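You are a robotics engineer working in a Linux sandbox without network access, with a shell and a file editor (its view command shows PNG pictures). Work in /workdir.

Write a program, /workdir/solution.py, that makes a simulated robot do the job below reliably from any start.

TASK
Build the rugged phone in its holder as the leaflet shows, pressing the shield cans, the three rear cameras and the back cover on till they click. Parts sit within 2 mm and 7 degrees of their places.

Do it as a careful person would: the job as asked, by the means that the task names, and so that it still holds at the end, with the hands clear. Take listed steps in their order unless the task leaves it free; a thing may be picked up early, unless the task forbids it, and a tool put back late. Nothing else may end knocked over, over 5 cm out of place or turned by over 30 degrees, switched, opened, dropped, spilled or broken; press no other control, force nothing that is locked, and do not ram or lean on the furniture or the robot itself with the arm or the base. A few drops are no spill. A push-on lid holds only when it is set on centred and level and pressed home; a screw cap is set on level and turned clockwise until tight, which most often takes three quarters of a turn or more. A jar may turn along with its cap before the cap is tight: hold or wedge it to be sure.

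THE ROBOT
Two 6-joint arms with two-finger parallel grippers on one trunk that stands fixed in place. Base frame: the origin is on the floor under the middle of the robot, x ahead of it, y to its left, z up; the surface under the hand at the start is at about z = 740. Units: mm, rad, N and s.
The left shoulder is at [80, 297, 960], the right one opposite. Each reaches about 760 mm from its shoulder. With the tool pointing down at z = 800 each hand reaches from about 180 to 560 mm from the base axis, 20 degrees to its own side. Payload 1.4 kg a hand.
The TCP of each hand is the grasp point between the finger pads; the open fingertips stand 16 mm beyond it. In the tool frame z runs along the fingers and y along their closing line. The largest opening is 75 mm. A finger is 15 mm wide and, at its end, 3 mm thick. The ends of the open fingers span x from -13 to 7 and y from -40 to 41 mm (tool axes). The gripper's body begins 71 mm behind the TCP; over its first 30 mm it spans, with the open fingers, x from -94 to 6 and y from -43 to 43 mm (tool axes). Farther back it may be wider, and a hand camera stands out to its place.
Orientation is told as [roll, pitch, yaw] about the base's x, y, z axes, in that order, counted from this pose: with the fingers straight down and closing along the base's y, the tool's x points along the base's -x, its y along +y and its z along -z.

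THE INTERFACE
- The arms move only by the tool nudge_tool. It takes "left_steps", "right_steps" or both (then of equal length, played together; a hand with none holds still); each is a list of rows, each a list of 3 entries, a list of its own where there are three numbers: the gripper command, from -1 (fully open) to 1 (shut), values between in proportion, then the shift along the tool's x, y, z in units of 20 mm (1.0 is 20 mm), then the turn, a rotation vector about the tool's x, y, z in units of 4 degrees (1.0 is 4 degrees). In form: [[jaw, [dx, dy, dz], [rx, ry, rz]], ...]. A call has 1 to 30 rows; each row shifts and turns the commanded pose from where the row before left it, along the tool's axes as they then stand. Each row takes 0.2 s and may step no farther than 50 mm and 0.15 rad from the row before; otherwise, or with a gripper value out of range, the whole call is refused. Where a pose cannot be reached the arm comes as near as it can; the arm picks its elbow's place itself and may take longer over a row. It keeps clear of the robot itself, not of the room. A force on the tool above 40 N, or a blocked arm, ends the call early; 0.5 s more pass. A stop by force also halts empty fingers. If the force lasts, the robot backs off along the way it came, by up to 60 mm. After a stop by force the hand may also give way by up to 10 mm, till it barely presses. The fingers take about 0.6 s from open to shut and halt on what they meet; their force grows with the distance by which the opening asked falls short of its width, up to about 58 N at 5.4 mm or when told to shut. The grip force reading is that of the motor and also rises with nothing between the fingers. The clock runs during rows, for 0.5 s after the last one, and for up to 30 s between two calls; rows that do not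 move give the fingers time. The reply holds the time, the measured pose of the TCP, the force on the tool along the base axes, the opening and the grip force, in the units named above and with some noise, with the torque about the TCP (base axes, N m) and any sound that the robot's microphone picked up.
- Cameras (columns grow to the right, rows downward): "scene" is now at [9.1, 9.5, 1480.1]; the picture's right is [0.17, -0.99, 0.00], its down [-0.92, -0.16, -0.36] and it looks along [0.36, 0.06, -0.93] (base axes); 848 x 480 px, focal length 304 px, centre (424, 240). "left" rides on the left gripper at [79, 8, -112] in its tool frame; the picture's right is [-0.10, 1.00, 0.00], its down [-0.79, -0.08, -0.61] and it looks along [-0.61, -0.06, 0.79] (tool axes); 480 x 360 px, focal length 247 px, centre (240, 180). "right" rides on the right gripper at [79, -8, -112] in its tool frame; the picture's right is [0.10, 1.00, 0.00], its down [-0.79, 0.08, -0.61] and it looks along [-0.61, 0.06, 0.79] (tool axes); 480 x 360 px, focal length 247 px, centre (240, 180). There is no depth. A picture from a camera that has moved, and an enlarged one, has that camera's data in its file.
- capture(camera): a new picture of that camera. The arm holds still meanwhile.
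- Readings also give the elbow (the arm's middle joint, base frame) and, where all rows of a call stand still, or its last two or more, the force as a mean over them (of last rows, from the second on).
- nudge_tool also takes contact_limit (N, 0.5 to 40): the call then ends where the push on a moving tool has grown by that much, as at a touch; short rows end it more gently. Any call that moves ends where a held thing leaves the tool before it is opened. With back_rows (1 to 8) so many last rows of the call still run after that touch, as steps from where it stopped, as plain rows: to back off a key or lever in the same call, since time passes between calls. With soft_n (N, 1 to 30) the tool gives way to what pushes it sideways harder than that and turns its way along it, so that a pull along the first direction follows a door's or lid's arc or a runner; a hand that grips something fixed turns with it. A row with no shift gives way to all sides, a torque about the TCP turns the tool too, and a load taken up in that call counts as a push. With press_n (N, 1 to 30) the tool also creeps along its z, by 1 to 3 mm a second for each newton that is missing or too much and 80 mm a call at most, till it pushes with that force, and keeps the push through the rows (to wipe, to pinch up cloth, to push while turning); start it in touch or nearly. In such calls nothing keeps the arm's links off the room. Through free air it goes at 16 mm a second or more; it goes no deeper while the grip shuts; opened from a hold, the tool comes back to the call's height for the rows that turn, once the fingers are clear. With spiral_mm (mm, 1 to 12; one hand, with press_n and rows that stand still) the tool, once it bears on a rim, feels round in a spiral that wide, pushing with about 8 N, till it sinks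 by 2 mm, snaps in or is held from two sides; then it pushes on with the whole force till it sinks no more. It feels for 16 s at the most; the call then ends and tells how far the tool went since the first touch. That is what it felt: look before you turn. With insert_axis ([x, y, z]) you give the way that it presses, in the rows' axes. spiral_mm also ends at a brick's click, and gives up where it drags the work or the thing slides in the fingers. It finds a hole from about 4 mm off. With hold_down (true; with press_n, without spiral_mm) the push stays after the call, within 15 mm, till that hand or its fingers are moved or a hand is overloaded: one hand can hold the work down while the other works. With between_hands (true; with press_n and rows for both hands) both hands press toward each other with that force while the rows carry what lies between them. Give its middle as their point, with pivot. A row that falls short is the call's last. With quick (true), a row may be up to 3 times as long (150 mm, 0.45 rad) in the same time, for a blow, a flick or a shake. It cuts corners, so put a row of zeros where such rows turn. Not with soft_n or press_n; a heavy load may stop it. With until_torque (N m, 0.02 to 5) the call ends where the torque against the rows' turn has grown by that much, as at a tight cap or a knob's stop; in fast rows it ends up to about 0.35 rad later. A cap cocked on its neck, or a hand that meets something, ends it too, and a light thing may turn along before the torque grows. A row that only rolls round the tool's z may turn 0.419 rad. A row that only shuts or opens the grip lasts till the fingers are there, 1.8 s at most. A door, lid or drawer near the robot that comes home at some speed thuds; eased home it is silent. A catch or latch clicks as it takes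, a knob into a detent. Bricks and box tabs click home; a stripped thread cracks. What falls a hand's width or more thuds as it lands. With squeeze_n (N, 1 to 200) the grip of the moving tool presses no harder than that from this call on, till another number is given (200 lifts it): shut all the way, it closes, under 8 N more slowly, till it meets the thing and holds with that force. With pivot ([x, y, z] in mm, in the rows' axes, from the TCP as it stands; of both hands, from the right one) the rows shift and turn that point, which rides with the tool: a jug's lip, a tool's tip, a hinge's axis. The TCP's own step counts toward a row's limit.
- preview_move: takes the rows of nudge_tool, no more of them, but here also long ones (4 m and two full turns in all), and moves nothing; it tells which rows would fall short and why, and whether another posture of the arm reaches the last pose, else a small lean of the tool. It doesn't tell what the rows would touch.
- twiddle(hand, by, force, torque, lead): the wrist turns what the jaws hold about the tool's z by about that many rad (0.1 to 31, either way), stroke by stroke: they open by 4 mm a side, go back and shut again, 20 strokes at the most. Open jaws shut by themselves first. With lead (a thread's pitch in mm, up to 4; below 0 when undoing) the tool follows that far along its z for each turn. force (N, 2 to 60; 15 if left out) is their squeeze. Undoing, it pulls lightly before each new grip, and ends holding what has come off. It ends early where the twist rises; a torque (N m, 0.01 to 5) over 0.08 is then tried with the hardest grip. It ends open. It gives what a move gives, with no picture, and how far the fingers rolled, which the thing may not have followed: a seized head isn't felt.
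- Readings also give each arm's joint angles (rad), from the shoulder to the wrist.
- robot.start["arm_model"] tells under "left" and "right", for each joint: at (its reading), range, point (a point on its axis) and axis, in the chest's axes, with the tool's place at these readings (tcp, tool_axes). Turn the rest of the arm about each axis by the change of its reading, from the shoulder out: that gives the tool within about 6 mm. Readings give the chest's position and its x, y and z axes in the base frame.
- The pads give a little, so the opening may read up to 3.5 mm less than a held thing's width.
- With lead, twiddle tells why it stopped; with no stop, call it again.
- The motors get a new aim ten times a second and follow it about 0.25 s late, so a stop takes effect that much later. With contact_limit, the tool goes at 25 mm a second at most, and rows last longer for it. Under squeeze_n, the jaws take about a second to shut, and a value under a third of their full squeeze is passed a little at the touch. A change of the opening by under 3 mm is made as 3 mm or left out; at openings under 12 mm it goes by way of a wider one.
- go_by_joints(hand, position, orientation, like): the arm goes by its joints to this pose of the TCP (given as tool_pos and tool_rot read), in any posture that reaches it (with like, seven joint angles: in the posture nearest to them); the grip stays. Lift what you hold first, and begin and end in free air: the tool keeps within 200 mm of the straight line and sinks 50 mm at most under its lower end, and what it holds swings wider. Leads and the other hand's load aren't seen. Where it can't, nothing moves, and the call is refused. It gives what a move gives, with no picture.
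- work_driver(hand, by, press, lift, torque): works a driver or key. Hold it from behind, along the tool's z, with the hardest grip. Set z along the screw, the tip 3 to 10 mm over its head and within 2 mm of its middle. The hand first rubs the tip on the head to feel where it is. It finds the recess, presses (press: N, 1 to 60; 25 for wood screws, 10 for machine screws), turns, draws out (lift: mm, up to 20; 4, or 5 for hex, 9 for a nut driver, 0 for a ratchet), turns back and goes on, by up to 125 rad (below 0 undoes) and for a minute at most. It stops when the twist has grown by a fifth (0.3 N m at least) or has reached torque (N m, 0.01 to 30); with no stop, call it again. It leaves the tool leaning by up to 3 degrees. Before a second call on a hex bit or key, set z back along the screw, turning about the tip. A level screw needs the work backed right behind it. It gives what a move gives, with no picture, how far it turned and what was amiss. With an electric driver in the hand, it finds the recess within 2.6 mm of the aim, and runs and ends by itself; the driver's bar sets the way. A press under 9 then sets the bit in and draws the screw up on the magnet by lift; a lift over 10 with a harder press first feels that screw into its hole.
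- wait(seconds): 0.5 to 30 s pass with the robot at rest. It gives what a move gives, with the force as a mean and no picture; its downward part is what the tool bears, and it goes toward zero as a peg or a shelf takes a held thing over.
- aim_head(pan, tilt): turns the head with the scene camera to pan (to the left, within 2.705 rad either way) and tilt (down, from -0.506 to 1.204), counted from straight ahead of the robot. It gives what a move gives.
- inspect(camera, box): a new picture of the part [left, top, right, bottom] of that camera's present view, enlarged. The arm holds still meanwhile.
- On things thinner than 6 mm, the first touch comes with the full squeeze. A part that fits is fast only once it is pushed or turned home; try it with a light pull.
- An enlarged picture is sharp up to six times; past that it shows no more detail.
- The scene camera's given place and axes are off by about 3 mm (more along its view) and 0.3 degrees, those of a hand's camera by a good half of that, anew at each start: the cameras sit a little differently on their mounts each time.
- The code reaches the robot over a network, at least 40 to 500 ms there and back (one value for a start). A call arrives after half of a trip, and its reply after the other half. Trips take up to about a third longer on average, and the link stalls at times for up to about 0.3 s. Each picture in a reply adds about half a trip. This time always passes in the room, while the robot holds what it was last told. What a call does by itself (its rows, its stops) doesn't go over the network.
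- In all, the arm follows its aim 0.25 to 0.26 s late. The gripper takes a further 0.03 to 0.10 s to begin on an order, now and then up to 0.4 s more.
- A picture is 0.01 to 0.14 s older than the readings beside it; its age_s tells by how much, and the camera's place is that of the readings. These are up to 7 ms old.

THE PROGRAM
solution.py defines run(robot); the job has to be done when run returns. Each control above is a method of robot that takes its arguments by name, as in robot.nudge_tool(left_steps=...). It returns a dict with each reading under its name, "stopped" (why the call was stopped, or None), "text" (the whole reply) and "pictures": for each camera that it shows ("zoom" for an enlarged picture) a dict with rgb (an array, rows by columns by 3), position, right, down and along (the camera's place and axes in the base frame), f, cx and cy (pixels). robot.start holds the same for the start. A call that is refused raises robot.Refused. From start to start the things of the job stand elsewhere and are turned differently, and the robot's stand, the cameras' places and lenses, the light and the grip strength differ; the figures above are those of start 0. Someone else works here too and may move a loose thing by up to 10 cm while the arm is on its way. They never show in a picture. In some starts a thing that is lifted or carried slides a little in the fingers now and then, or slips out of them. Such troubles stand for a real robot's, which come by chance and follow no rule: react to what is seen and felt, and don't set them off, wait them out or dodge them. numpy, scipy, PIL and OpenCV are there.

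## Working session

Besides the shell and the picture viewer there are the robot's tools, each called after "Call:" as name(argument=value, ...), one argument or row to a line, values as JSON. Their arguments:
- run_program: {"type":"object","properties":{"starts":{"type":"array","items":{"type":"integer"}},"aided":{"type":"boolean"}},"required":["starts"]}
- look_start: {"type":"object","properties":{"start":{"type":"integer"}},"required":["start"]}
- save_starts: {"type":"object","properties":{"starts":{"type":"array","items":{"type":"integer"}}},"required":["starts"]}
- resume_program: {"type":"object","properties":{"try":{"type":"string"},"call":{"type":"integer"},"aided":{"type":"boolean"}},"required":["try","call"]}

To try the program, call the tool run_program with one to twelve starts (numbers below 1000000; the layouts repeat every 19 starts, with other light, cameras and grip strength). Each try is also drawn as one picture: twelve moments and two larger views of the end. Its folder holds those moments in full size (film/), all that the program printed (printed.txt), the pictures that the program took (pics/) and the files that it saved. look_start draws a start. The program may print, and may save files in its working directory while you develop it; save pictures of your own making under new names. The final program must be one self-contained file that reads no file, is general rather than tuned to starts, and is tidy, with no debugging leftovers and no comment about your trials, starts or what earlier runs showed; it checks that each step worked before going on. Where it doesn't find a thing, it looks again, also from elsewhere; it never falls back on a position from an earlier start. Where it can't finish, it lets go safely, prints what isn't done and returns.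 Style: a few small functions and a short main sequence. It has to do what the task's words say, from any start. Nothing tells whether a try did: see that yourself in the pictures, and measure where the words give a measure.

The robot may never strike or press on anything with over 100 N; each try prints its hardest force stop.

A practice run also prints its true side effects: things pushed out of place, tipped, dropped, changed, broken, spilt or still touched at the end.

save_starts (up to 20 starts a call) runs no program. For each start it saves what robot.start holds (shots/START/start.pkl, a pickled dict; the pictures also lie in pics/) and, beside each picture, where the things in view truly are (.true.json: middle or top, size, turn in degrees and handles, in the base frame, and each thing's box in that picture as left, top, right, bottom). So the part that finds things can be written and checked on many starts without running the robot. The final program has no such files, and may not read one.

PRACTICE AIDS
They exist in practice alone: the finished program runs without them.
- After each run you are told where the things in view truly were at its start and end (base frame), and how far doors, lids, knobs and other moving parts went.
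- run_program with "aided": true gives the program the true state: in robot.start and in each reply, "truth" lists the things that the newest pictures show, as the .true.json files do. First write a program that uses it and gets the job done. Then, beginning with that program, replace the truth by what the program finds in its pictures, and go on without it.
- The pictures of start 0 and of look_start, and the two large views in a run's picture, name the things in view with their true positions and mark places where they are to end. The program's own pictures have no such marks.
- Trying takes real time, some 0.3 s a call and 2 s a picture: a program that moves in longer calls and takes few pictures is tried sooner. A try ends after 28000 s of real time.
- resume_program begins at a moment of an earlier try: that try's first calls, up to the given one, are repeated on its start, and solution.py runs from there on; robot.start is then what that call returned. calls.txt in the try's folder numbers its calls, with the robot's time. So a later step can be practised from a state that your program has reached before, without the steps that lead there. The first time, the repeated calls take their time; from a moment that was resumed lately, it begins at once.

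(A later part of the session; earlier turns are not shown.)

```bash
cd /workdir && cat src/c_geom.py src/d_vision.py
```

```text
# ---------------------------------------------------------------- poses

def pose(p=(0, 0, 0), rotation=np.eye(3)):
    T = np.eye(4)
    T[:3, :3], T[:3, 3] = rotation, p
    return T


def turn(axes, *degrees):
    return Rotation.from_euler(axes, degrees if len(degrees) > 1 else degrees[0], degrees=True).as_matrix()


def flat(x, y, z, yaw=0.0):
    return pose((x, y, z), turn('z', yaw))


def inv(T):
    return pose(-T[:3, :3].T @ T[:3, 3], T[:3, :3].T)


def carry(T, points):
    return np.asarray(points, float) @ T[:3, :3].T + T[:3, 3]


def step_pose(step):
    return pose(step[:3], Rotation.from_rotvec(step[3:]).as_matrix())


def step_of(T):
    return np.r_[T[:3, 3], Rotation.from_matrix(T[:3, :3]).as_rotvec()]


def yaw_of(T):
    return np.degrees(np.arctan2(T[1, 0], T[0, 0]))


def lean_of(T):
    return np.degrees(np.arccos(np.clip(T[2, 2], -1, 1)))


def unit(v):
    return v / (np.linalg.norm(v, axis=-1, keepdims=True) + 1e-9)


# ---------------------------------------------------------------- seeing

FOCUS, FAR = 150, 3000


class View:
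    """A picture with its camera's pose in the mat frame, and a mask of what the hand doesn't hide."""

    def __init__(self, picture, T):
        self.rgb, self.f, self.T = picture['rgb'].astype(np.float32), picture['f'], T
        self.centre = np.array([picture['cx'], picture['cy']]) - 0.5
        self.free = np.ones(self.rgb.shape[:2], np.uint8)

    def pixels(self, points):
        p = carry(inv(self.T), points)
        return self.centre + self.f * p[..., :2] / np.maximum(p[..., 2:], 1)

    def rays(self, uv):
        return unit(np.c_[(uv - self.centre) / self.f, np.ones(len(uv))]) @ self.T[:3, :3].T

    def shows(self, uv):
        size = np.array(self.free.shape[::-1])
        at = np.clip(uv, 0, size - 1).astype(int)
        return ((uv > 3) & (uv < size - 4)).all(1) & (self.free[at[:, 1], at[:, 0]] > 0)

    def sample(self, uv):
        return cv2.remap(self.rgb, uv.astype(np.float32), None, cv2.INTER_LINEAR, borderMode=cv2.BORDER_REPLICATE)


def camera_pose(picture):
    axes = np.column_stack([picture['right'], picture['down'], picture['along']])
    return pose(picture['position'], Rotation.from_matrix(axes).as_matrix())


def cast(things, eye, rays):
    """How far each ray goes among the things, given as (solids, pose), and the colour that it meets."""
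    depth, colour = np.full(len(rays), 1e4), np.tile(np.array(TABLE, float), (len(rays), 1))
    for solids, T in things:
        solids, o, d = np.asarray(solids), carry(inv(T), eye), rays @ T[:3, :3] + 1e-9
        low = np.c_[solids[:, :2] - solids[:, 2:4], solids[:, 4]] - o
        high = np.c_[solids[:, :2] + solids[:, 2:4], solids[:, 5]] - o
        middle, reach = (low + high) / 2, np.linalg.norm(high - low, axis=1) / 2
        r, s = np.nonzero((d @ middle.T) ** 2 > (middle ** 2).sum(1) - reach ** 2)
        a, b = low[s] / d[r], high[s] / d[r]
        enter, leave = np.minimum(a, b), np.maximum(a, b)
        k = solids[s, 6] >= solids[s, 2:4].max(1)
        dk, mk = d[r[k], :2], middle[s[k], :2]
        dd = (dk ** 2).sum(1)
        along = (dk * mk).sum(1) / dd
        half = along ** 2 - ((mk ** 2).sum(1) - solids[s[k], 2] ** 2) / dd
        half = np.sign(half) * np.sqrt(np.abs(half))
        enter[k, :2], leave[k, :2] = (along - half)[:, None], (along + half)[:, None]
        t = enter.max(1)
        hits = np.flatnonzero((t < leave.min(1)) & (t > 0) & (t < depth[r]))
        hits = hits[np.argsort(-t[hits])]
        depth[r[hits]] = t[hits]
        colour[r[hits]] = np.where((enter[hits, 2] >= t[hits])[:, None], solids[s[hits], 7:10], solids[s[hits], 10:13])
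    return depth, colour


def rims(solids, eye, spacing):
    """Points and directions along the rims of the solids, and up the flanks of tall round ones."""
    out = []
    for index, (x, y, hx, hy, z0, z1, corner) in enumerate(np.asarray(solids)[:, :7]):
        if corner >= max(hx, hy):
            a = np.linspace(0, 2 * np.pi, max(10, int(2 * np.pi * hx / spacing)), endpoint=False)
            n = np.c_[np.cos(a), np.sin(a)]
            xy = n * hx + (x, y)
            across = unit(np.array([y - eye[1], eye[0] - x]))
            out += [[[*((x, y) + s * hx * across), z, 0, 0, 1, index]] for s in (-1, 1) for z in np.arange(z0 + 2.5, z1 - 1, spacing)]
        else:
            xs, ys = ((np.arange(k) + 0.5) / k * 2 * h - h for h in (hx - corner, hy - corner)
                      for k in [int(2 * h / spacing + 0.5) or 1])
            xy = np.vstack([np.c_[0 * ys + s * hx, ys] for s in (-1, 1)] + [np.c_[xs, 0 * xs + s * hy] for s in (-1, 1)]) + (x, y)
            n = np.repeat([[-1, 0], [1, 0], [0, -1], [0, 1]], [len(ys)] * 2 + [len(xs)] * 2, 0)
        rows = np.c_[xy, np.full(len(xy), z1), -n[:, 1], n[:, 0], np.zeros(len(xy)), np.full(len(xy), index)]
        out.append(rows)
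        if z1 - z0 > 0.5:
            out.append(rows[((eye[:2] - xy) * n).sum(1) > 0] - (0, 0, z1 - z0, 0, 0, 0, 0))
    return np.vstack(out)


class Edges:
    """The edge points of some things that a view should show, with the change of colour across each."""

    def __init__(self, view, things, others=(), grid=False, gap=5):
        eye, rows = view.T[:3, 3], []
        for number, (solids, T) in enumerate(things):
            solids = np.asarray(solids)
            distance = max(np.linalg.norm(T[:3, 3] - eye) if solids[:, 2].max() < 100 else eye[2], 120)
            r = rims(solids, carry(inv(T), eye), gap * distance / view.f)
            rows.append(np.c_[carry(T, r[:, :3]), r[:, 3:6] @ T[:3, :3].T, r[:, 6], np.full(len(r), number)])
        if grid:
            rows.append([[x, y + 10, 0, 0, 1, 0, -1, -1] for x in GRID_X for y in GRID_Y[:-1]]
                        + [[x + 10, y, 0, 1, 0, 0, -2, -1] for x in GRID_X[:-1] for y in GRID_Y])
        rows = np.vstack(rows)
        rows = rows[view.shows(view.pixels(rows[:, :3]))]
        uv = view.pixels(rows[:, :3])
        tangent = view.pixels(rows[:, :3] + rows[:, 3:6]) - uv
        normal = unit(tangent)[:, ::-1] * (1, -1)
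        depth, colour = cast([*things, *others], eye, view.rays(np.vstack([uv, uv + 1.5 * normal, uv - 1.5 * normal])))
        n, line = len(rows), rows[:, 6] < 0
        change = colour[n:2 * n] - colour[2 * n:]
        change[line] = 20
        keep = (depth[:n] > np.linalg.norm(rows[:, :3] - eye, axis=1) - 0.3) & (np.linalg.norm(change, axis=1) > 30)
        self.view, self.points, self.normal, self.change, self.line = view, rows[keep, :3], normal[keep], change[keep], line[keep]
        self.rows, self.length = rows[keep], np.linalg.norm(tangent[keep], axis=1)

    def responses(self, reach):
        """How much the picture looks like each edge (0 to 1), at every half pixel across it."""
        uv, across = self.view.pixels(self.points), np.arange(-2 * reach - 4, 2 * reach + 5) / 2
        middle = uv[:, None] + self.normal[:, None] * across[:, None]
        along = self.normal[:, ::-1] * (1, -1) * np.where(self.line, 1.5 * self.length, 1)[:, None]
        profile = np.mean([self.view.sample(middle + k * along[:, None]) for k in (-2, -1, 0, 1, 2)], 0)
        profile = np.einsum('nkc,nc->nk', profile, unit(self.change))
        slope = (profile[:, 6:-2] - profile[:, 2:-6]) / (0.5 * np.linalg.norm(self.change, axis=1)[:, None])
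        ridge = (profile[:, 4:-4] - np.maximum(profile[:, 8:], profile[:, :-8])) / 5
        value = np.maximum(np.where(self.line[:, None], ridge, slope), 0)
        return value / (value + 0.5)


def peaks(response, expected, width):
    """The likeliest place of each edge near where it is expected, in pixels, and its strength."""
    reach = (response.shape[1] - 1) / 4
    across = np.arange(1, response.shape[1] - 1) / 2 - reach
    a, b, c = response[:, :-2], response[:, 1:-1], response[:, 2:]
    score = b * ((b >= a) & (b > c)) * np.exp(-0.5 * ((across - expected[:, None]) / width) ** 2)
    row, k = np.arange(len(b)), score.argmax(1)
    a, b, c = a[row, k], b[row, k], c[row, k]
    return across[k] + np.clip(0.25 * (c - a) / (2 * b - a - c + 1e-6), -0.3, 0.3), b * (score[row, k] > 0)


def slopes(edges, frame):
    """Pixels that each edge point moves across its edge for a small step, in the frame's axes, of what it is on."""
    view = edges.view
    p = carry(inv(view.T), edges.points)
    g = np.c_[edges.normal, -(edges.normal * p[:, :2]).sum(1) / p[:, 2]] * view.f / p[:, 2:]
    g = g @ view.T[:3, :3].T @ frame[:3, :3]
    return np.c_[g, np.cross(carry(inv(frame), edges.points), g)]


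def fit(edge_sets, frame, spread, reach, centre=np.zeros(6)):
    """The small step that lays the edges on the pictures' own, given its expected size along and about the frame's axes.

    Also gives the share of the edges that is then found, and the step's covariance.
    """
    J = np.vstack([slopes(e, frame) for e in edge_sets])
    prior = np.diag(1 / np.square(np.r_[spread[:3], np.radians(spread[3:])]))
    if len(J) < 8:
        return np.zeros(6), 0.0, np.linalg.inv(prior)
    response = np.vstack([e.responses(reach) for e in edge_sets if len(e.points)])
    step = np.zeros(6)
    for width in np.geomspace(reach / 1.5, 0.7, 9):
        found, strength = peaks(response, J @ step, 1.5 * width)
        weight = strength ** 2 / (1 + ((found - J @ step) / width) ** 2) ** 2 / (0.5 + width ** 2)
        H = J.T @ (J * weight[:, None]) + prior
        step = np.linalg.solve(H, J.T @ (weight * found) + prior @ centre)
    return step, np.mean((strength > 0.35) & (np.abs(found - J @ step) < 1.2)), np.linalg.inv(H)


def gradients(view, shrink):
    """The picture's colour slopes along columns and rows, smaller and with strong edges toned down."""
    small = cv2.GaussianBlur(cv2.resize(view.rgb, None, fx=1 / shrink, fy=1 / shrink, interpolation=cv2.INTER_AREA), (0, 0), 0.9)
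    g = np.array([cv2.Sobel(small, -1, 1, 0), cv2.Sobel(small, -1, 0, 1)]) / 8
    free = cv2.resize(view.free, small.shape[1::-1], interpolation=cv2.INTER_NEAREST)
    return g * (free / (np.sqrt((g ** 2).sum((0, 3))) + 12))[..., None].astype(np.float32)


def slide(edges, reach, shrink=2, slopes_seen=None):
    """The shift in the picture, up to reach pixels, at which the edges match best, and how well (0 to 1)."""
    g = gradients(edges.view, shrink) if slopes_seen is None else slopes_seen
    k = ~edges.line
    if k.sum() < 8:
        return np.zeros(2), 0.0
    at = np.rint((edges.view.pixels(edges.points[k]) + 0.5) / shrink - 0.5).astype(int)
    low, size, pad = at.min(0), np.ptp(at, axis=0) + 1, int(reach / shrink) + 1
    score = 0
    for axis in (0, 1):
        template = np.zeros((size[1], size[0], 3), np.float32)
        np.add.at(template, (at[:, 1] - low[1], at[:, 0] - low[0]), unit(edges.change[k]) * edges.normal[k, axis, None])
        padded = cv2.copyMakeBorder(g[axis], pad, pad, pad, pad, cv2.BORDER_CONSTANT)
        window = padded[low[1]:low[1] + size[1] + 2 * pad, low[0]:low[0] + size[0] + 2 * pad]
        score = score + cv2.matchTemplate(window, template, cv2.TM_CCORR)
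    _, best, _, where = cv2.minMaxLoc(score)
    return (np.array(where) - pad) * float(shrink), best / k.sum()


def place_camera(views, things, others, reach, spread=(20, 20, 20, 5, 5, 5), rounds=(8, 4, 3)):
    """Corrects the pose that the views share, by the things of known place.

    Gives the share of their edges that is found, and the covariance of the point in focus.
    """
    def move(T):
        for view in views:
            view.T = T

    first = views[0]
    if reach:
        shift, _ = slide(Edges(first, things, others), reach)
        move(first.T @ pose(rotation=Rotation.from_rotvec(np.array([shift[1], -shift[0], 0]) / first.f).as_matrix()))
    for width in rounds:
        frame = first.T @ pose((0, 0, FOCUS))
        step, share, cov = fit([Edges(v, things, others, grid=width < 5) for v in views], frame, spread, width)
        move(frame @ inv(step_pose(step)) @ pose((0, 0, -FOCUS)))
    return share, cov


def locate(solids, guess, views, others, spread, reach=0):
    """The pose of a thing near a guess, and the share of its edges that is found there.

    reach: how many mm it may lie aside. spread: the expected error along and about its axes.
    """
    view, T = views[-1], guess
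    if reach:
        middle = carry(T, (0, 0, np.asarray(solids)[:, 5].mean()))
        shift, _ = slide(Edges(view, [(solids, T)], others), reach * view.f / np.linalg.norm(middle - view.T[:3, 3]))
        ray = view.rays((view.pixels(middle) + shift)[None])[0]
        T = guess = pose(view.T[:3, 3] + ray * (middle[2] - view.T[2, 3]) / ray[2] - middle) @ T
    for width in (8, 4, 3):
        step, share, _ = fit([Edges(v, [(solids, T)], others) for v in views], T, spread, width, step_of(inv(T) @ guess))
        T = T @ step_pose(step)
    return T, share


def from_above(middle, radius, scale):
    """An empty view of a square round a point from far above, with so many pixels to a mm."""
    size = 2 * int(radius * scale)
    return View({'rgb': np.zeros((size, size, 3)), 'f': FAR * scale, 'cx': size / 2, 'cy': size / 2},
                pose(np.add(middle, (0, 0, FAR)), turn('x', 180)))


def search(solids, view, known, middle, radius, scale, yaws):
    """Where a thing may lie, level with a point and within a radius of it: scores and poses, the best first."""
    top = np.add(middle, (0, 0, np.median(np.asarray(solids)[:, 5])))
    blank, seen = from_above(top, radius, scale), from_above(top, radius, scale)
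    rays = seen.rays(np.indices(seen.free.shape)[::-1].reshape(2, -1).T)
    uv = view.pixels(seen.T[:3, 3] - rays * FAR / rays[:, 2:])
    unknown = view.free.copy()
    for point in view.pixels(Edges(view, known, gap=2).points) if known else ():
        cv2.circle(unknown, np.rint(point).astype(int), 2, 0, -1)
    maps = uv.reshape(*seen.free.shape, 2).astype(np.float32)
    seen.rgb, seen.free = view.sample(maps), cv2.remap(unknown, maps, None, cv2.INTER_NEAREST)
    slopes_seen, found = gradients(seen, 1), []
    for yaw in yaws:
        T = flat(*middle, yaw)
        shift, score = slide(Edges(blank, [(solids, T)], [(MAT_SHAPE, pose(middle))] * bool(known), gap=2), radius * scale, 1, slopes_seen)
        found.append((score, pose((shift[0] / scale, -shift[1] / scale, 0)) @ T))
    return sorted(found, key=lambda f: -f[0])


def fingertip(view):
    """The middle of the last 6 square mm of the finger that an enlarged view shows against the mat."""
    blue = cv2.GaussianBlur(view.rgb[..., 2] - view.rgb[..., 0], (0, 0), 1.5)
    dark = blue < 0.5 * np.median(blue[view.free > 0])
    labels = cv2.connectedComponents(dark.astype(np.uint8))[1]
    finger = labels == np.bincount(labels[dark & (view.free == 0)], minlength=2).argmax()
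    top = finger.any(1).argmax()
    column = int(np.flatnonzero(finger[top]).mean())
    window = np.zeros_like(finger)
    window[max(top - 15, 0):top + 45, max(column - 45, 0):column + 45] = True
    near = cv2.dilate(finger.astype(np.uint8), np.ones((9, 9))) > 0
    finger = window & near & (blue < (np.median(blue[window & ~near]) + np.median(blue[window & finger])) / 2)
    counts = finger.sum(1)
    weight = finger * np.clip((6 * (view.f / FOCUS) ** 2 - np.cumsum(counts) + counts) / np.maximum(counts, 1), 0, 1)[:, None]
    return (np.indices(finger.shape)[::-1] * weight).sum((1, 2)) / (weight.sum() + 1e-9)
```

```bash
cd /workdir && cat src/e_arm.py src/f_plan.py
```

```text
# ---------------------------------------------------------------- arms
# A hand's pose has its origin between the ends of the fingers, y along the closing line, z up the fingers and
# x away from its camera.

UPRIGHT = np.diag([-1.0, 1.0, -1.0])
TIPS = pose((2, 0, 16), UPRIGHT)
JOINTS = [0, 1, 3, 4, 5, 6]
STIFFNESS = np.array([80, 80, 80, 10, 10, 10]) * 1000.0
FRICTION = np.array([0.0045, 0.013, 0.009, 0.007, 0.0085, 0.005])
SLACK, BENT, CARRY = 0.0025, 0.42, 48
# A finger's sections: height, the far edge's x and the thickness.
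FINGER = np.array([[0, 8, 3.2], [20, 26, 7.5], [60, 67, 24], [75, 80, 27]])
FINGERTIPS = np.array([[-4, -39.35, 0.65], [-4, 39.35, 0.65]])


class Failed(Exception):
    """A step didn't work."""


class Stopped(Failed):
    """The robot ended a move early."""


class Lost(Failed):
    """A part isn't where it was."""


def hand_pose(p, yaw, tilt):
    return pose(p, turn('yz', -tilt, yaw))


class Chain:
    """The joints and links of one arm, in the base frame."""

    def __init__(self, start, side):
        model, chest = start['arm_model'][side], np.array(start['chest position'])
        self.at, self.range = np.array(model['at'])[JOINTS], np.array(model['range'])[JOINTS].T + [[0.02], [-0.02]]
        self.range[0, 2] = BENT
        self.points, self.axes = np.array(model['point'])[JOINTS] + chest, unit(np.array(model['axis'])[JOINTS])
        self.home = pose(model['tcp'] + chest, Rotation.from_matrix(np.transpose(model['tool_axes'])).as_matrix()) @ TIPS

    def forward(self, q):
        """The hand's poses and Jacobians for rows of joint angles."""
        q = np.atleast_2d(q)
        spins = Rotation.from_rotvec(((q - self.at)[..., None] * self.axes).reshape(-1, 3)).as_matrix().reshape(-1, 6, 3, 3)
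        T, axes, points = np.tile(np.eye(4), (len(q), 1, 1)), np.zeros((len(q), 6, 3)), np.zeros((len(q), 6, 3))
        for j in range(6):
            axes[:, j], points[:, j] = T[:, :3, :3] @ self.axes[j], T[:, :3, :3] @ self.points[j] + T[:, :3, 3]
            T[:, :3, :3] = T[:, :3, :3] @ spins[:, j]
            T[:, :3, 3] = points[:, j] - T[:, :3, :3] @ self.points[j]
        T = T @ self.home
        return T, np.concatenate([np.cross(axes, T[:, None, :3, 3] - points), axes], 2).mT

    def inverse(self, T, q=None, rounds=20, offsets=0):
        """Joint angles for the hand's poses, and by how many mm each falls short."""
        T, scale = np.reshape(T, (-1, 4, 4)), np.array([1, 1, 1, 200, 200, 200])
        if q is None:
            bearing = np.arctan2(*(T[:, :2, 3] - self.points[0, :2]).T[::-1])
            roll = (np.arctan2(-T[:, 0, 1], T[:, 1, 1]) - bearing + np.pi) % (2 * np.pi) - np.pi
            q = np.c_[-bearing, np.tile([0.8, 1.3, 1.0, 1.57], (len(T), 1)), roll]
        q = np.atleast_2d(q)
        for _ in range(rounds):
            now, J = self.forward(q + offsets)
            gap = scale * np.c_[T[:, :3, 3] - now[:, :3, 3], Rotation.from_matrix(T[:, :3, :3] @ now[:, :3, :3].mT).as_rotvec()]
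            J, step = J * scale[:, None], 0 * q
            for _ in range(2):
                J = J * ~((q <= self.range[0]) & (step < 0) | (q >= self.range[1]) & (step > 0))[:, None]
                step = np.linalg.solve(J.mT @ J + 4 * np.eye(6), J.mT @ gap[..., None])[..., 0]
            q = np.clip(q + step / np.maximum(1, np.abs(step).max(1, keepdims=True) / 0.3), *self.range)
        return q, np.linalg.norm(gap, axis=1)


class Arm(Chain):
    """One arm: its readings, what has been learnt about their errors, and moves that allow for its friction."""

    def __init__(self, robot, side):
        super().__init__(robot.start, side)
        self.robot, self.side, self.jaw = robot, side, 75.0
        self.parked, self.calibrated, self.snapped, self.held = False, False, False, None
        # The readings' errors: six joint offsets, the sag of three joints under load, and the mat's place and turn.
        self.errors, self.cov = np.zeros(13), np.diag(np.r_[[0.04] * 6, [0.015] * 3, 8, 8, 6, 0.6] ** 2)
        # How far each joint trails its command: whichever way it moves, and on top of that against its motion.
        self.drag, self.drag_cov = np.c_[np.zeros(6), FRICTION], np.tile(np.diag([0.005, 0.002]) ** 2, (6, 1, 1))
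        self.q = np.array(robot.start[side + '_joint angles'])[JOINTS]
        self.turret = self.q[0]
        self.note(robot.start)
        self.aim, self.command = self.reading, self.q
        self.camera = self.mount = inv(self.reading) @ camera_pose(robot.start['pictures'][side])
        self.reset(self.q)

    def note(self, reply):
        """Takes in the readings of a reply."""
        self.reply, self.width, self.force = reply, reply[self.side + '_width'], np.array(reply[self.side + '_force'])
        axes = Rotation.from_euler('xyz', reply[self.side + '_tool_rot']).as_matrix() @ UPRIGHT
        self.snapped |= 'snap' in reply['text'] or 'click' in reply['text']
        self.reading = pose(reply[self.side + '_tool_pos'], axes) @ TIPS
        q = self.inverse(self.reading, np.array(reply[self.side + '_joint angles'])[JOINTS], 2)[0][0]
        moved, self.q = np.abs(q - self.q).sum(), q
        self.turret = np.clip(self.turret, q[0] - SLACK, q[0] + SLACK)
        self.cov[:6, :6] += np.eye(6) * 0.002 ** 2 * min(moved, 1)
        self.drag_cov[:, 0, 0] += np.array([0.001, 0.003, 0.003, 0.003, 0.002, 0.001]) ** 2 * moved ** 2 + 0.0003 ** 2

    def offsets(self, q, errors):
        return errors[:6] + np.r_[0, errors[6:9], 0, 0] * self.forward(q)[1][:, 2] / 300

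    def pose(self, change=0):
        """Where the hand truly is, in the mat frame."""
        errors = self.errors + change
        return inv(flat(*errors[9:])) @ self.forward(np.r_[self.turret, self.q[1:]] + self.offsets(self.q, errors))[0][0]

    def angles(self, targets):
        """What the joints read with the hand at poses in the mat frame, and by how many mm each falls short."""
        targets = flat(*self.errors[9:]) @ targets
        q = self.inverse(targets, rounds=12)[0]
        offsets = self.offsets(q - self.errors[:6], self.errors)
        return self.inverse(targets, q - offsets, 6, offsets)

    def reach(self, target):
        q, short = self.angles(target)
        if short[0] > 1:
            raise Failed('a pose is out of reach')
        return q[0]

    def learn(self, seen, cov):
        """Corrects the errors by the camera's pose as a picture shows it."""
        ahead = self.mount @ pose((0, 0, FOCUS))
        back = inv(self.pose() @ ahead)
        H = np.transpose([step_of(back @ self.pose(d * 1e-5) @ ahead) / 1e-5 for d in np.eye(13)])
        gain = self.cov @ H.T @ np.linalg.inv(H @ self.cov @ H.T + cov)
        self.errors = self.errors + gain @ step_of(back @ seen @ pose((0, 0, FOCUS)))
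        self.cov = self.cov - gain @ H @ self.cov
        self.cov = (self.cov + self.cov.T) / 2

    def send(self, commands, **options):
        """Moves through the commanded joint angles, one row each."""
        rows = []
        for aim in self.forward(np.clip(commands, *self.range))[0]:
            step = step_of(TIPS @ inv(self.aim) @ aim @ inv(TIPS))
            parts = int(max(np.linalg.norm(step[:3]) / 45, np.linalg.norm(step[3:]) / 0.14)) + 1
            for k in range(parts, 0, -1):
                step = step_of(TIPS @ inv(self.aim) @ aim @ inv(TIPS)) / k
                rows.append([float(np.clip(1 - self.jaw / 37.5, -1, 1)), list(step[:3] / 20), list(np.degrees(step[3:]) / 4)])
                self.aim = aim if k == 1 else self.aim @ inv(TIPS) @ step_pose(step) @ TIPS
        self.command = commands[-1]
        for first in range(0, len(rows), 30):
            self.note(self.robot.nudge_tool(**{self.side + '_steps': rows[first:first + 30]}, **options))
            if self.reply['stopped']:
                raise Stopped(self.reply['stopped'])

    def reset(self, command):
        """Goes to a command by its absolute pose: a stop or a push leaves the robot's own aim elsewhere."""
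        self.command = np.clip(command, *self.range)
        self.aim = self.forward(self.command)[0][0]
        tool = self.aim @ inv(TIPS)
        self.note(self.robot.go_by_joints(hand=self.side, position=list(tool[:3, 3]), like=list(np.insert(self.command, 2, 0)),
                                          orientation=list(Rotation.from_matrix(tool[:3, :3] @ UPRIGHT).as_euler('xyz'))))

    def trailed(self, command, way):
        """Learns from how far the joints have stayed behind a command after a free move the given ways."""
        H = np.c_[np.ones(6), way]
        PH = np.einsum('jab,jb->ja', self.drag_cov, H)
        gain = PH / ((PH * H).sum(1) + 0.003 ** 2)[:, None]
        self.drag += gain * np.clip(command - self.q - (self.drag * H).sum(1), -0.012, 0.012)[:, None]
        self.drag_cov -= gain[:, :, None] * PH[:, None]

    def rise(self, q):
        """Joint steps that raise the fingertips by 1 mm, with every joint in motion so that none sticks."""
        J = self.forward(q)[1][0]
        return np.linalg.solve(np.vstack([J[:3], np.eye(6)[[0, 2, 5]]]), [0, 0, 1, 0.0008, -0.0016, 0.0006])

    def column(self, q, heights, way=-1):
        """Commands that go down (-1) or up (1) through the given heights above the joint angles."""
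        up = self.rise(q)
        return q + self.drag[:, 0] + way * self.drag[:, 1] * np.sign(up) + np.outer(heights, up)

    def bearing(self, q, forces):
        """Commands that press straight down from the joint angles with the given forces."""
        return self.column(q, [0]) - np.outer(forces, self.forward(q)[1][0, 2] / STIFFNESS)

    def come_down(self, target, height=20, before=None, push=0):
        """Comes straight down to a pose from above it, and rests there or bears on it with a force."""
        q = self.reach(target) - np.r_[SLACK, np.zeros(5)]
        if before is None:
            before = self.column(self.q, np.array([0.15, 0.4, 0.8]) * max(target[2, 3] + height - self.pose()[2, 3], 0), 1)
        commands = [*before, *self.column(q, height * np.array([1, 1, 0.6, 0.3, 0.12, 0.04, 0]))]
        if push:
            self.send([*commands, *self.bearing(q, push * np.array([0.1, 0.25, 0.5, 0.75, 1, 1]))])
        else:
            self.send([*commands, commands[-1], q + self.drag[:, 0]])
            self.trailed(commands[-1], -np.sign(self.rise(q)))
        self.turret = self.q[0] + SLACK

    def lift(self, height):
        """Goes straight up."""
        self.send(self.column(self.q, [0, 3, min(8, height), height, height], 1))

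    def go(self, target, level=CARRY):
        """Goes up to a level, over to a pose and down to it."""
        q, height, self.parked = self.reach(target), max(20, level - target[2, 3]), False
        if self.pose()[2, 3] < level - 3:
            self.lift(level - self.pose()[2, 3])
        self.reset(self.command)
        ends = np.array([self.command, self.column(q, [height])[0]])
        places = self.forward(ends)[0][:, :3, 3]
        count = int(max(np.linalg.norm(places[1] - places[0]) / 22, np.abs(ends[1] - ends[0]).max() / 0.09)) + 2
        share = (1 - np.cos(np.pi * np.arange(1, count) / count))[:, None] / 2
        path = ends[0] + share * (ends[1] - ends[0])
        poses = self.forward(path)[0]
        poses[:, :3, 3] = places[0] + share * (places[1] - places[0])
        self.come_down(target, height, self.inverse(poses, path, 6)[0])

    def park(self):
        if not self.parked:
            self.go(inv(flat(*self.errors[9:])) @ hand_pose((250, 400 if self.side == 'left' else -400, 950), 0, 0))
        self.parked = True

    def grip(self, jaw, **options):
        self.jaw = jaw
        self.send([self.command] * 2, **options)

    def view(self, box=None):
        """A new picture of the hand's camera, or of a part of its view, with the fingers masked."""
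        if box is None:
            picture = self.robot.capture(camera=self.side)['pictures'][self.side]
        else:
            picture = self.robot.inspect(camera=self.side, box=[float(b) for b in box])['pictures']['zoom']
        view = View(picture, self.mount)
        for s in SIDES:
            corners = np.array([[(x, s * (self.width / 2 + y), z) for x in (-5.3, far) for y in (-0.2, thick + 1)] for z, far, thick in FINGER])
            for k in range(len(FINGER) - 1):
                outline = cv2.convexHull(np.rint(view.pixels(corners[k:k + 2].reshape(-1, 3))).astype(np.int32))
                cv2.fillConvexPoly(view.free, outline, 0)
        view.free[max(0, int(view.pixels(np.array([-5, 40, 74]))[1])):] = 0
        view.free = cv2.erode(view.free, np.ones((7, 7), np.uint8))
        view.T = self.pose() @ self.mount
        return view

    def calibrate(self):
        """Corrects the camera's mount by where it shows the open fingertips against the mat."""
        rays = []
        for point in FINGERTIPS:
            middle = View(self.robot.start['pictures'][self.side], self.mount).pixels(point)
            view = self.view(np.r_[middle - (40, 30), middle + (40, 30)])
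            view.T = self.mount
            rays.append(view.rays(fingertip(view)[None])[0])
        across = np.eye(3) - np.einsum('ka,kb->kab', rays, rays)
        eye = np.linalg.lstsq(np.vstack(across), np.einsum('kab,kb->ka', across, FINGERTIPS).ravel())[0]
        if np.abs(np.einsum('kab,kb->ka', across, FINGERTIPS - eye)).max() > 0.4 or np.linalg.norm(eye - self.camera[:3, 3]) > 9:
            raise Failed('the fingertips are not clear in the picture')
        self.mount = pose(eye, self.mount[:3, :3])
        self.cov[:6, :6] += np.eye(6) * 0.01 ** 2
        self.calibrated = True

    def look(self, things, others=(), close=None):
        """Looks, finds the hand's true pose by the things of known place, and gives the views.

        close: a point in the mat frame and the size in mm of what is to be seen enlarged round it.
        """
        views = [self.view()]
        guess, best = views[0].T, (0, None, None)
        for reach, roll in ((0, 0), (40, 0), (60, 4), (60, -4), (60, 8), (60, -8)):
            views[0].T = guess @ inv(self.mount) @ flat(0, 0, 0, roll) @ self.mount
            best = max(best, (*place_camera(views, things, others, reach), views[0].T), key=lambda b: b[0])
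            if best[0] > 0.62:
                break
        share, cov, views[0].T = best
        if share < 0.45:
            raise Failed('the hand camera finds no bearings')
        if close is not None:
            point, size = close
            half = np.clip(size / 2 * views[0].f / np.linalg.norm(point - guess[:3, 3]), 40, 200) * np.array([1, 0.75])
            middle = np.clip(views[0].pixels(point), half, (480, 360) - half)
            views.append(self.view(np.r_[middle - half, middle + half]))
            views[1].T = views[0].T
            share, cov = place_camera(views, things, others, 0, rounds=(5, 3))
        self.learn(views[0].T, 4 * cov + np.diag([0.03] * 3 + [0.0008] * 3) ** 2)
        self.share = share
        for view in views:
            view.T = self.pose() @ self.mount
        return views


# ---------------------------------------------------------------- planning

TILTS = np.arange(0, 41, 5)
GAPS = (22, 12, 8, 5, 3.5)
SPOTS = np.array([(x, y, 0.0) for x in range(-200, 81, 20) for y in range(-320, 321, 20)])


def above(T, height):
    return pose((0, 0, height)) @ T


def extent(name):
    """A part's size along x and y, and its height."""
    solids = np.asarray(SHAPES[name])
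    return np.r_[2 * (np.abs(solids[:, :2]) + solids[:, 2:4]).max(0), solids[:, 5].max()]


def patch(size, step):
    """Points all over a rectangle round the origin."""
    return np.array([(x, y, 0) for x in np.linspace(-size[0] / 2, size[0] / 2, int(size[0] / step) + 2)
                     for y in np.linspace(-size[1] / 2, size[1] / 2, int(size[1] / step) + 2)])


def heights(things, points):
    """The top of whatever stands under each point."""
    top = np.full(len(points), -8.0)
    for solids, T in things:
        local = carry(inv(T), points)
        solids = np.asarray(solids)
        solids = solids[((solids[:, :2] + solids[:, 2:4] > local[:, :2].min(0)) & (solids[:, :2] - solids[:, 2:4] < local[:, :2].max(0))).all(1)]
        beyond = np.maximum(np.abs(local[:, None, :2] - solids[:, :2]) - solids[:, 2:4] + solids[:, 6:7], 0)
        inside = np.linalg.norm(beyond, axis=2) <= solids[:, 6]
        top = np.maximum(top, np.where(inside, points[:, 2:] + solids[:, 5] - local[:, 2:], -8).max(1, initial=-8))
    return top


def bare(things, points):
    return np.abs(heights(things, points)).max() < 0.5


def overlap(things, hand, width, gap):
    """How much higher the hand has to be for its fingers to clear the things while they open from a width by a gap."""
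    points = []
    for z in (0, 1.5, 3, 5, 8, 12):
        far, thick = (np.interp(z, FINGER[:, 0], FINGER[:, k]) for k in (1, 2))
        points += [(x, s * (width / 2 + y), z) for x in np.linspace(-5.5, far + 0.5, 9) for s in SIDES
                   for y in np.linspace(0.4, thick + gap / 2 + 0.3, 7)]
    points = carry(hand, points)
    return (heights(things, points) - points[:, 2]).max()


def strain(arm, hands):
    """What it costs an arm to work at each of the poses: infinite where it can't."""
    q, short = arm.angles(np.array(hands))
    room = np.minimum(q - arm.range[0], arm.range[1] - q)
    return np.where((short < 0.5) & (room.min(1) > 0.1), (np.maximum(0.35 - room, 0) * (1, 1, 20, 10, 10, 5)).sum(1), np.inf)


class Grip:
    """A way to hold a part: the arm, the hand's pose in the part's frame, the part's width there, and its cost."""

    def __init__(self, arm, name, yaw, tilt):
        _, _, widths, low = PARTS[name]
        self.arm, self.name, self.yaw, self.tilt, self.width = arm, name, yaw, tilt, widths[int(yaw % 180 == 0)]
        slope = np.radians(tilt)
        ahead = 5 * np.cos(slope) - np.interp(tilt, (0, 10, 20, 35), (6.5, 5, 3.5, 2))
        self.hand = flat(0, 0, low, yaw) @ hand_pose((ahead, 0, 5 * np.sin(slope)), 0, tilt)
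        self.cost, self.gaps = ((tilt - 7) / 14) ** 2, [GAPS[0], GAPS[1]]

    def make_room(self, ends, things):
        """Chooses how far to open at the source (0) and the goal (1), and holds higher where the fingers need it."""
        raised = 0
        for end, T in ends.items():
            options = [(max(overlap(things, T @ self.hand, self.width, gap) - (-0.3, 1.1)[end], 0), gap) for gap in GAPS[end:]]
            lift, self.gaps[end] = min(options, key=lambda option: 6 * option[0] + (15, 6)[end] / option[1])
            raised, self.cost = max(raised, lift), self.cost + (15, 6)[end] / self.gaps[end] - 0.5
        self.hand, self.cost = above(self.hand, raised), self.cost + 6 * raised if raised < 1.2 else np.inf


def good_grips(arms, name, ends, things):
    """The best grips for a part at its source (0), its goal (1) or both."""
    options, chosen = [], []
    for arm in arms:
        grips = [Grip(arm, name, yaw, tilt) for yaw in range(0, 360, 15 if name in ROUND else 90) for tilt in TILTS]
        grips = [grip for grip in grips if grip.width]
        for grip, cost in zip(grips, sum(strain(arm, [T @ grip.hand for grip in grips]) for T in ends.values())):
            grip.cost += cost
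            options += [grip] * bool(cost < np.inf)
    for grip in sorted(options, key=lambda grip: grip.cost):
        if len(chosen) >= 3 and grip.cost > chosen[2].cost:
            break
        grip.make_room(ends, things)
        chosen = sorted(chosen + [grip] * bool(grip.cost < np.inf), key=lambda grip: grip.cost)
    return chosen[:3]


def stopover(arms, name, source, goal, things):
    """The cost, first grip and free place on the mat for taking a part to its goal in two legs."""
    size = extent(name)[:2] + 24
    spots = sorted(SPOTS[::2], key=lambda spot: np.linalg.norm(spot - source[:3, 3]) + np.linalg.norm(spot - goal[:3, 3]))
    spots = [spot for spot in spots if bare(things, spot + patch([size.min()] * 2, 7))][:24]
    places = [T for spot in spots for yaw in range(0, 360, 15) for T in [flat(*spot, yaw)] if bare(things, carry(T, patch(size, 7)))]
    legs = [good_grips(arms, name, ends, things) for ends in ({0: source}, {1: goal})]
    if not (places and all(legs)):
        return np.inf, None, None
    first, second = (np.array([grip.cost + strain(grip.arm, [T @ grip.hand for T in places]) for grip in leg]) for leg in legs)
    costs = first + second.min(0)
    grip, place = np.unravel_index(costs.argmin(), costs.shape)
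    return costs.min(), legs[0][grip], places[place]


def plan(arms, name, source, goal, things):
    """The grip for a part and where to put it: at its goal, or at a stopover where no one grip does well at both ends."""
    best = [(grip.cost, grip, goal) for grip in good_grips(arms, name, {0: source, 1: goal}, things)] or [(np.inf, None, None)]
    if best[0][0] > 6:
        cost, grip, place = stopover(arms, name, source, goal, things)
        best.append((cost + 3, grip, place))
    cost, grip, place = min(best, key=lambda option: option[0])
    if cost == np.inf:
        raise Failed('no grip suits the ' + name)
    return grip, place


def best_hand(arms, point, spot, tilts=TILTS):
    """The arm and the hand's pose that best bring a spot of the hand's frame to a point."""
    hands = [hand_pose(point, yaw, tilt) @ pose(np.negative(spot)) for yaw in range(0, 360, 15) for tilt in tilts]
    costs = [strain(arm, hands) + [((lean_of(hand) - 8) / 9) ** 2 + (yaw_of(hand) / 150) ** 2 for hand in hands] for arm in arms]
    if np.min(costs) == np.inf:
        raise Failed('a place is out of reach')
    arm, hand = np.unravel_index(np.argmin(costs), np.shape(costs))
    return arms[arm], hands[hand]
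```

```bash
cd /workdir && cat dev/g_old.py dev/hooks.py dev/pre.py dev/mk.sh dev/e11.py dev/show.py
```

```text
# ---------------------------------------------------------------- the job

RESTING, HELD = (3, 3, 0.05, 0.3, 0.3, 8), (0.4, 0.4, 0.3, 1.5, 1.5, 1.5)


def above(T, height):
    return pose((0, 0, height)) @ T


def extent(name):
    """A part's length, width and height."""
    solids = np.asarray(SHAPES[name])
    return np.r_[2 * (np.abs(solids[:, :2]) + solids[:, 2:4]).max(0), solids[:, 5].max()]


class Bench:
    """What lies where, in the mat frame."""

    def __init__(self):
        self.where = {name: flat(x, y, FOAM, yaw) for name, (x, y, _, _, yaw) in KIT.items() if name != 'camera bracket'}

    def things(self, *skip):
        return [(BOARD, np.eye(4)), (FRAME, np.eye(4))] + [(SHAPES[n], T) for n, T in self.where.items() if n not in skip]

    def goal(self, name):
        place, base = PARTS[name][:2]
        return (self.where[base] if base else np.eye(4)) @ pose(place)


def look_at(bench, arm, name, T):
    """A wide and an enlarged view of a part that is expected at a pose."""
    size = extent(name)
    return arm.look(bench.things(name), [(SHAPES[name], T)], (carry(T, (0, 0, size[2] / 2)), max(70, 1.4 * size.max())))


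def go(arm, target, height=20):
    """Goes up to the carrying height, over to a pose and down to it."""
    now = arm.pose()[2, 3]
    if now < CARRY:
        arm.lift(CARRY + 3 - now)
    arm.travel(target, max(height, CARRY + 5 - target[2, 3]))


def see(bench, arm, name, spread, reach):
    """Looks at a part where it was last known to be, and notes where it is."""
    views = look_at(bench, arm, name, bench.where[name])
    bench.where[name], share = locate(SHAPES[name], bench.where[name], views, bench.things(name), spread, reach)
    return share


def pick(bench, arm, grip):
    """Takes a part and gives its pose in the hand."""
    name = grip.name
    arm.jaw = min(grip.width + 22, 75)
    go(arm, above(bench.where[name] @ grip.hand, 14))
    for attempt in range(7):
        share = see(bench, arm, name, RESTING, 4)
        target = bench.where[name] @ grip.hand
        for again in range(5):
            off = step_of(inv(target) @ arm.pose())
            high = arm.pose()[2, 3] - target[2, 3]
            say('  pick', attempt, again, 'share', round(share, 2), 'off', off[:3], np.degrees(off[3:]), 'dz', round(high, 2))
            if abs(high) < 0.45 + 0.05 * attempt and abs(off[0]) < 1.2 and abs(off[1]) < 2:
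                break
            arm.come_down(target)
        if not again:
            break
    arm.grip(0, squeeze_n=30)
    share = see(bench, arm, name, (1, 1, 0.1, 1, 1, 3), 3)
    held = inv(arm.pose()) @ bench.where.pop(name)
    off = step_of(grip.hand @ held)
    say('  gripped', round(arm.width, 2), 'of', grip.width, arm.reply[arm.side + '_gripper_force'], 'share', round(share, 2), 'in hand', off[:3], np.degrees(off[3:]))
    return held


def see_held(bench, arm, name, held):
    views = look_at(bench, arm, name, arm.pose() @ held)
    T, share = locate(SHAPES[name], arm.pose() @ held, views, bench.things(name), HELD)
    off = step_of(inv(arm.pose() @ held) @ T)
    say('    held share', round(share, 2), 'slid', off[:3], np.degrees(off[3:]), 'width', round(arm.width, 2))
    return inv(arm.pose()) @ T


def put(bench, arm, grip, held, goal):
    name = grip.name
    rim = PIN_TOP - goal[2, 3] if name in ON_PINS else WALL
    go(arm, above(goal @ inv(held), rim + 6))
    seen = see_held(bench, arm, name, held)
    for attempt in range(8):
        arm.come_down(above(goal @ inv(seen), 0.5), 18 + rim, push=4)
        pre = step_of(inv(goal) @ arm.pose() @ seen)
        seen = see_held(bench, arm, name, held)
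        off = step_of(inv(goal) @ arm.pose() @ seen)
        say('  down', attempt, 'read', pre[:3], 'seen', off[:3], np.degrees(off[3:]), 'F', arm.force, arm.reply.get('sound'))
        if off[2] < 1.5:
            break
    bench.where[name] = arm.pose() @ seen
    arm.send(arm.bearing(arm.q, [1, 0]))
    arm.grip(grip.width + grip.gap)
    arm.lift(14)
    share = see(bench, arm, name, (0.5, 0.5, 1.5, 3, 3, 3), 0)
    off = step_of(inv(goal) @ bench.where[name])
    say('  left', round(share, 2), off[:3], np.degrees(off[3:]))


def press(bench, arms, name, goal):
    arm, hand = best_press(arms, carry(goal, (0, 0, extent(name)[2])))
    arm.jaw = 0
    go(arm, above(hand, 10))
    look_at(bench, arm, name, bench.where[name])
    arm.come_down(hand, push=3)
    q = arm.q
    try:
        for force in (3, 6, 9, 12, 15, 18, 21, 24, 27):
            arm.send(arm.bearing(q, [force, force]))
            say('  press', force, (arm.pose()[:3, 3] - hand[:3, 3]), 'F', arm.force, [l for l in arm.reply['text'].split('\n') if not l.startswith(('left', 'right', 'chest', 'head', 'clock'))], [k for k in arm.reply if 'sound' in k])
    except Stopped as why:
        say('stopped', why)
    arm.send(arm.bearing(q, [10, 3, 0]))
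    arm.lift(14)
    share = see(bench, arm, name, (0.5, 0.5, 1.5, 3, 3, 3), 0)
    off = step_of(inv(goal) @ bench.where[name])
    say('  pressed', round(share, 2), off[:3], np.degrees(off[3:]))
import time
def draw(view,edges,s=2,reach=3):
    im=cv2.resize(view.rgb.astype(np.uint8)[...,::-1],None,fx=s,fy=s,interpolation=cv2.INTER_CUBIC)
    m=cv2.resize(view.free,im.shape[1::-1],interpolation=cv2.INTER_NEAREST)==0
    im[m]=im[m]//2+np.array([60,0,60],np.uint8)
    for e in edges:
        if not len(e.points): continue
        f,st=peaks(e.responses(reach),np.zeros(len(e.points)),1.0)
        for p,ok in zip(view.pixels(e.points),(st>.35)&(abs(f)<1.2)):
            cv2.circle(im,tuple(np.rint(((p+.5)*s-.5)*16).astype(int)),16,(0,255,0) if ok else (0,0,255),-1,cv2.LINE_AA,4)
    return im
_locate=locate; COUNT=[0]
def locate(solids,guess,views,others,spread,reach=0):
    T,share=_locate(solids,guess,views,others,spread,reach)
    COUNT[0]+=1
    name=[n for n in SHAPES if SHAPES[n] is solids]
    pickle.dump(dict(name=name,guess=guess,T=T,share=share,spread=spread,reach=reach,others=[(np.asarray(s,np.float32),t) for s,t in others],views=[dict(jpg=cv2.imencode('.png',v.rgb.astype(np.uint8))[1],f=v.f,centre=v.centre,free=cv2.imencode('.png',v.free)[1],T=v.T) for v in views]),open('loc%03d.pkl'%COUNT[0],'wb'))
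    with open('log.txt','a') as f: f.write('[%d]'%COUNT[0])
    return T,share
def park(A,O): go(A,hand_pose(np.array([250,400 if A.side=='left' else -400,950])-O,0,0))
import pickle
ORG={0:(410,86),1:(560,-64),2:(510,-14),3:(410,-14),4:(460,86),5:(460,86),6:(510,-14),7:(460,86),8:(460,36),9:(510,86),10:(410,86),11:(460,-14),12:(560,136),13:(410,86),14:(510,36),15:(510,-14),16:(460,36),17:(510,136),18:(510,86)}
np.set_printoptions(precision=2,suppress=True,linewidth=200)
def say(*a):
    with open('log.txt','a') as f: print(*a,file=f)
def kit_things(skip=()):
    return [(BOARD,np.eye(4)),(FRAME,np.eye(4))]+[(SHAPES[n],flat(k[0],k[1],FOAM,k[4])) for n,k in KIT.items() if n in SHAPES and n not in skip and n!='camera bracket']
def true_origin(robot):
    t={x['name']:x for x in robot.start['truth']}
    k=[n for n in ('earpiece','main board','loudspeaker','charging coil','sim reader','large camera','port guard') if n in t][0]
    O=np.array(t[k]['centre'])-[*KIT[k][:2],0]; O[2]=748
    return O
#!/bin/bash
cd /workdir; cat src/[a-x]_*.py dev/pre.py dev/hooks.py dev/$1.py > solution.py
def run(robot):
    O=true_origin(robot); arms=[Arm(robot,'left'),Arm(robot,'right')]; bench=Bench()
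    for A in arms: A.errors[9:12]=O
    park(arms[1],O)
    A=arms[0]
    A.travel(hand_pose((0,20,90),0,15)); A.look(bench.things())
    A.travel(hand_pose((-68,275,30),0,0)); A.look(bench.things()); A.calibrate(); A.look(bench.things())
    say('mount',step_of(inv(A.camera)@A.mount)[:3])
    for name in list(PARTS)[:9]:
        t=time.time()
        cost,arm,grip=best_grip([A],name,bench.where[name],bench.goal(name),bench.things(name))
        say(name,round(cost,2),grip.yaw,grip.tilt,round(grip.raised,2),grip.gap,'plan',round(time.time()-t,1))
        held=pick(bench,arm,grip)
        put(bench,arm,grip,held,bench.goal(name))
        if name in CLICKS: press(bench,[A],name,bench.goal(name))
        say('time',round(time.time()-t),arm.reply['clock'])
# usage: show.py run n1 n2 ... : draws the located part in the saved views
exec(open('/workdir/dev/lib.py').read())
def loadloc(run,n):
    d=pickle.load(open(glob.glob('/workdir/runs/%s*/loc%03d.pkl'%(run,int(n)))[0],'rb')); vs=[]
    for v in d['views']:
        w=View(dict(rgb=cv2.imdecode(v['jpg'],1),f=v['f'],cx=v['centre'][0]+.5,cy=v['centre'][1]+.5),v['T']); w.free=cv2.imdecode(v['free'],0); vs.append(w)
    d['views']=vs; return d
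if __name__=='__main__':
    ims=[]; a=sys.argv[2:]; wide='-w' in a; plain='-p' in a; env='-e' in a
    for n in [x for x in a if x[0]!='-']:
        d=loadloc(sys.argv[1],n)
        for v in d['views'] if wide else d['views'][-1:]:
            es=[] if plain else [Edges(v,[(SHAPES[d['name'][0]],d['T'])],d['others'])]+([Edges(v,d['others'],[(SHAPES[d['name'][0]],d['T'])])] if env else [])
            im=draw(v,es,s=640/v.rgb.shape[1]); cv2.putText(im,'%s %s %.2f'%(n,d['name'][0],d['share']),(5,18),0,.6,(0,255,255),2); ims.append(im)
    sheet(ims,min(len(ims),2 if len(ims)<5 else 3),'/workdir/v/a.png')
```

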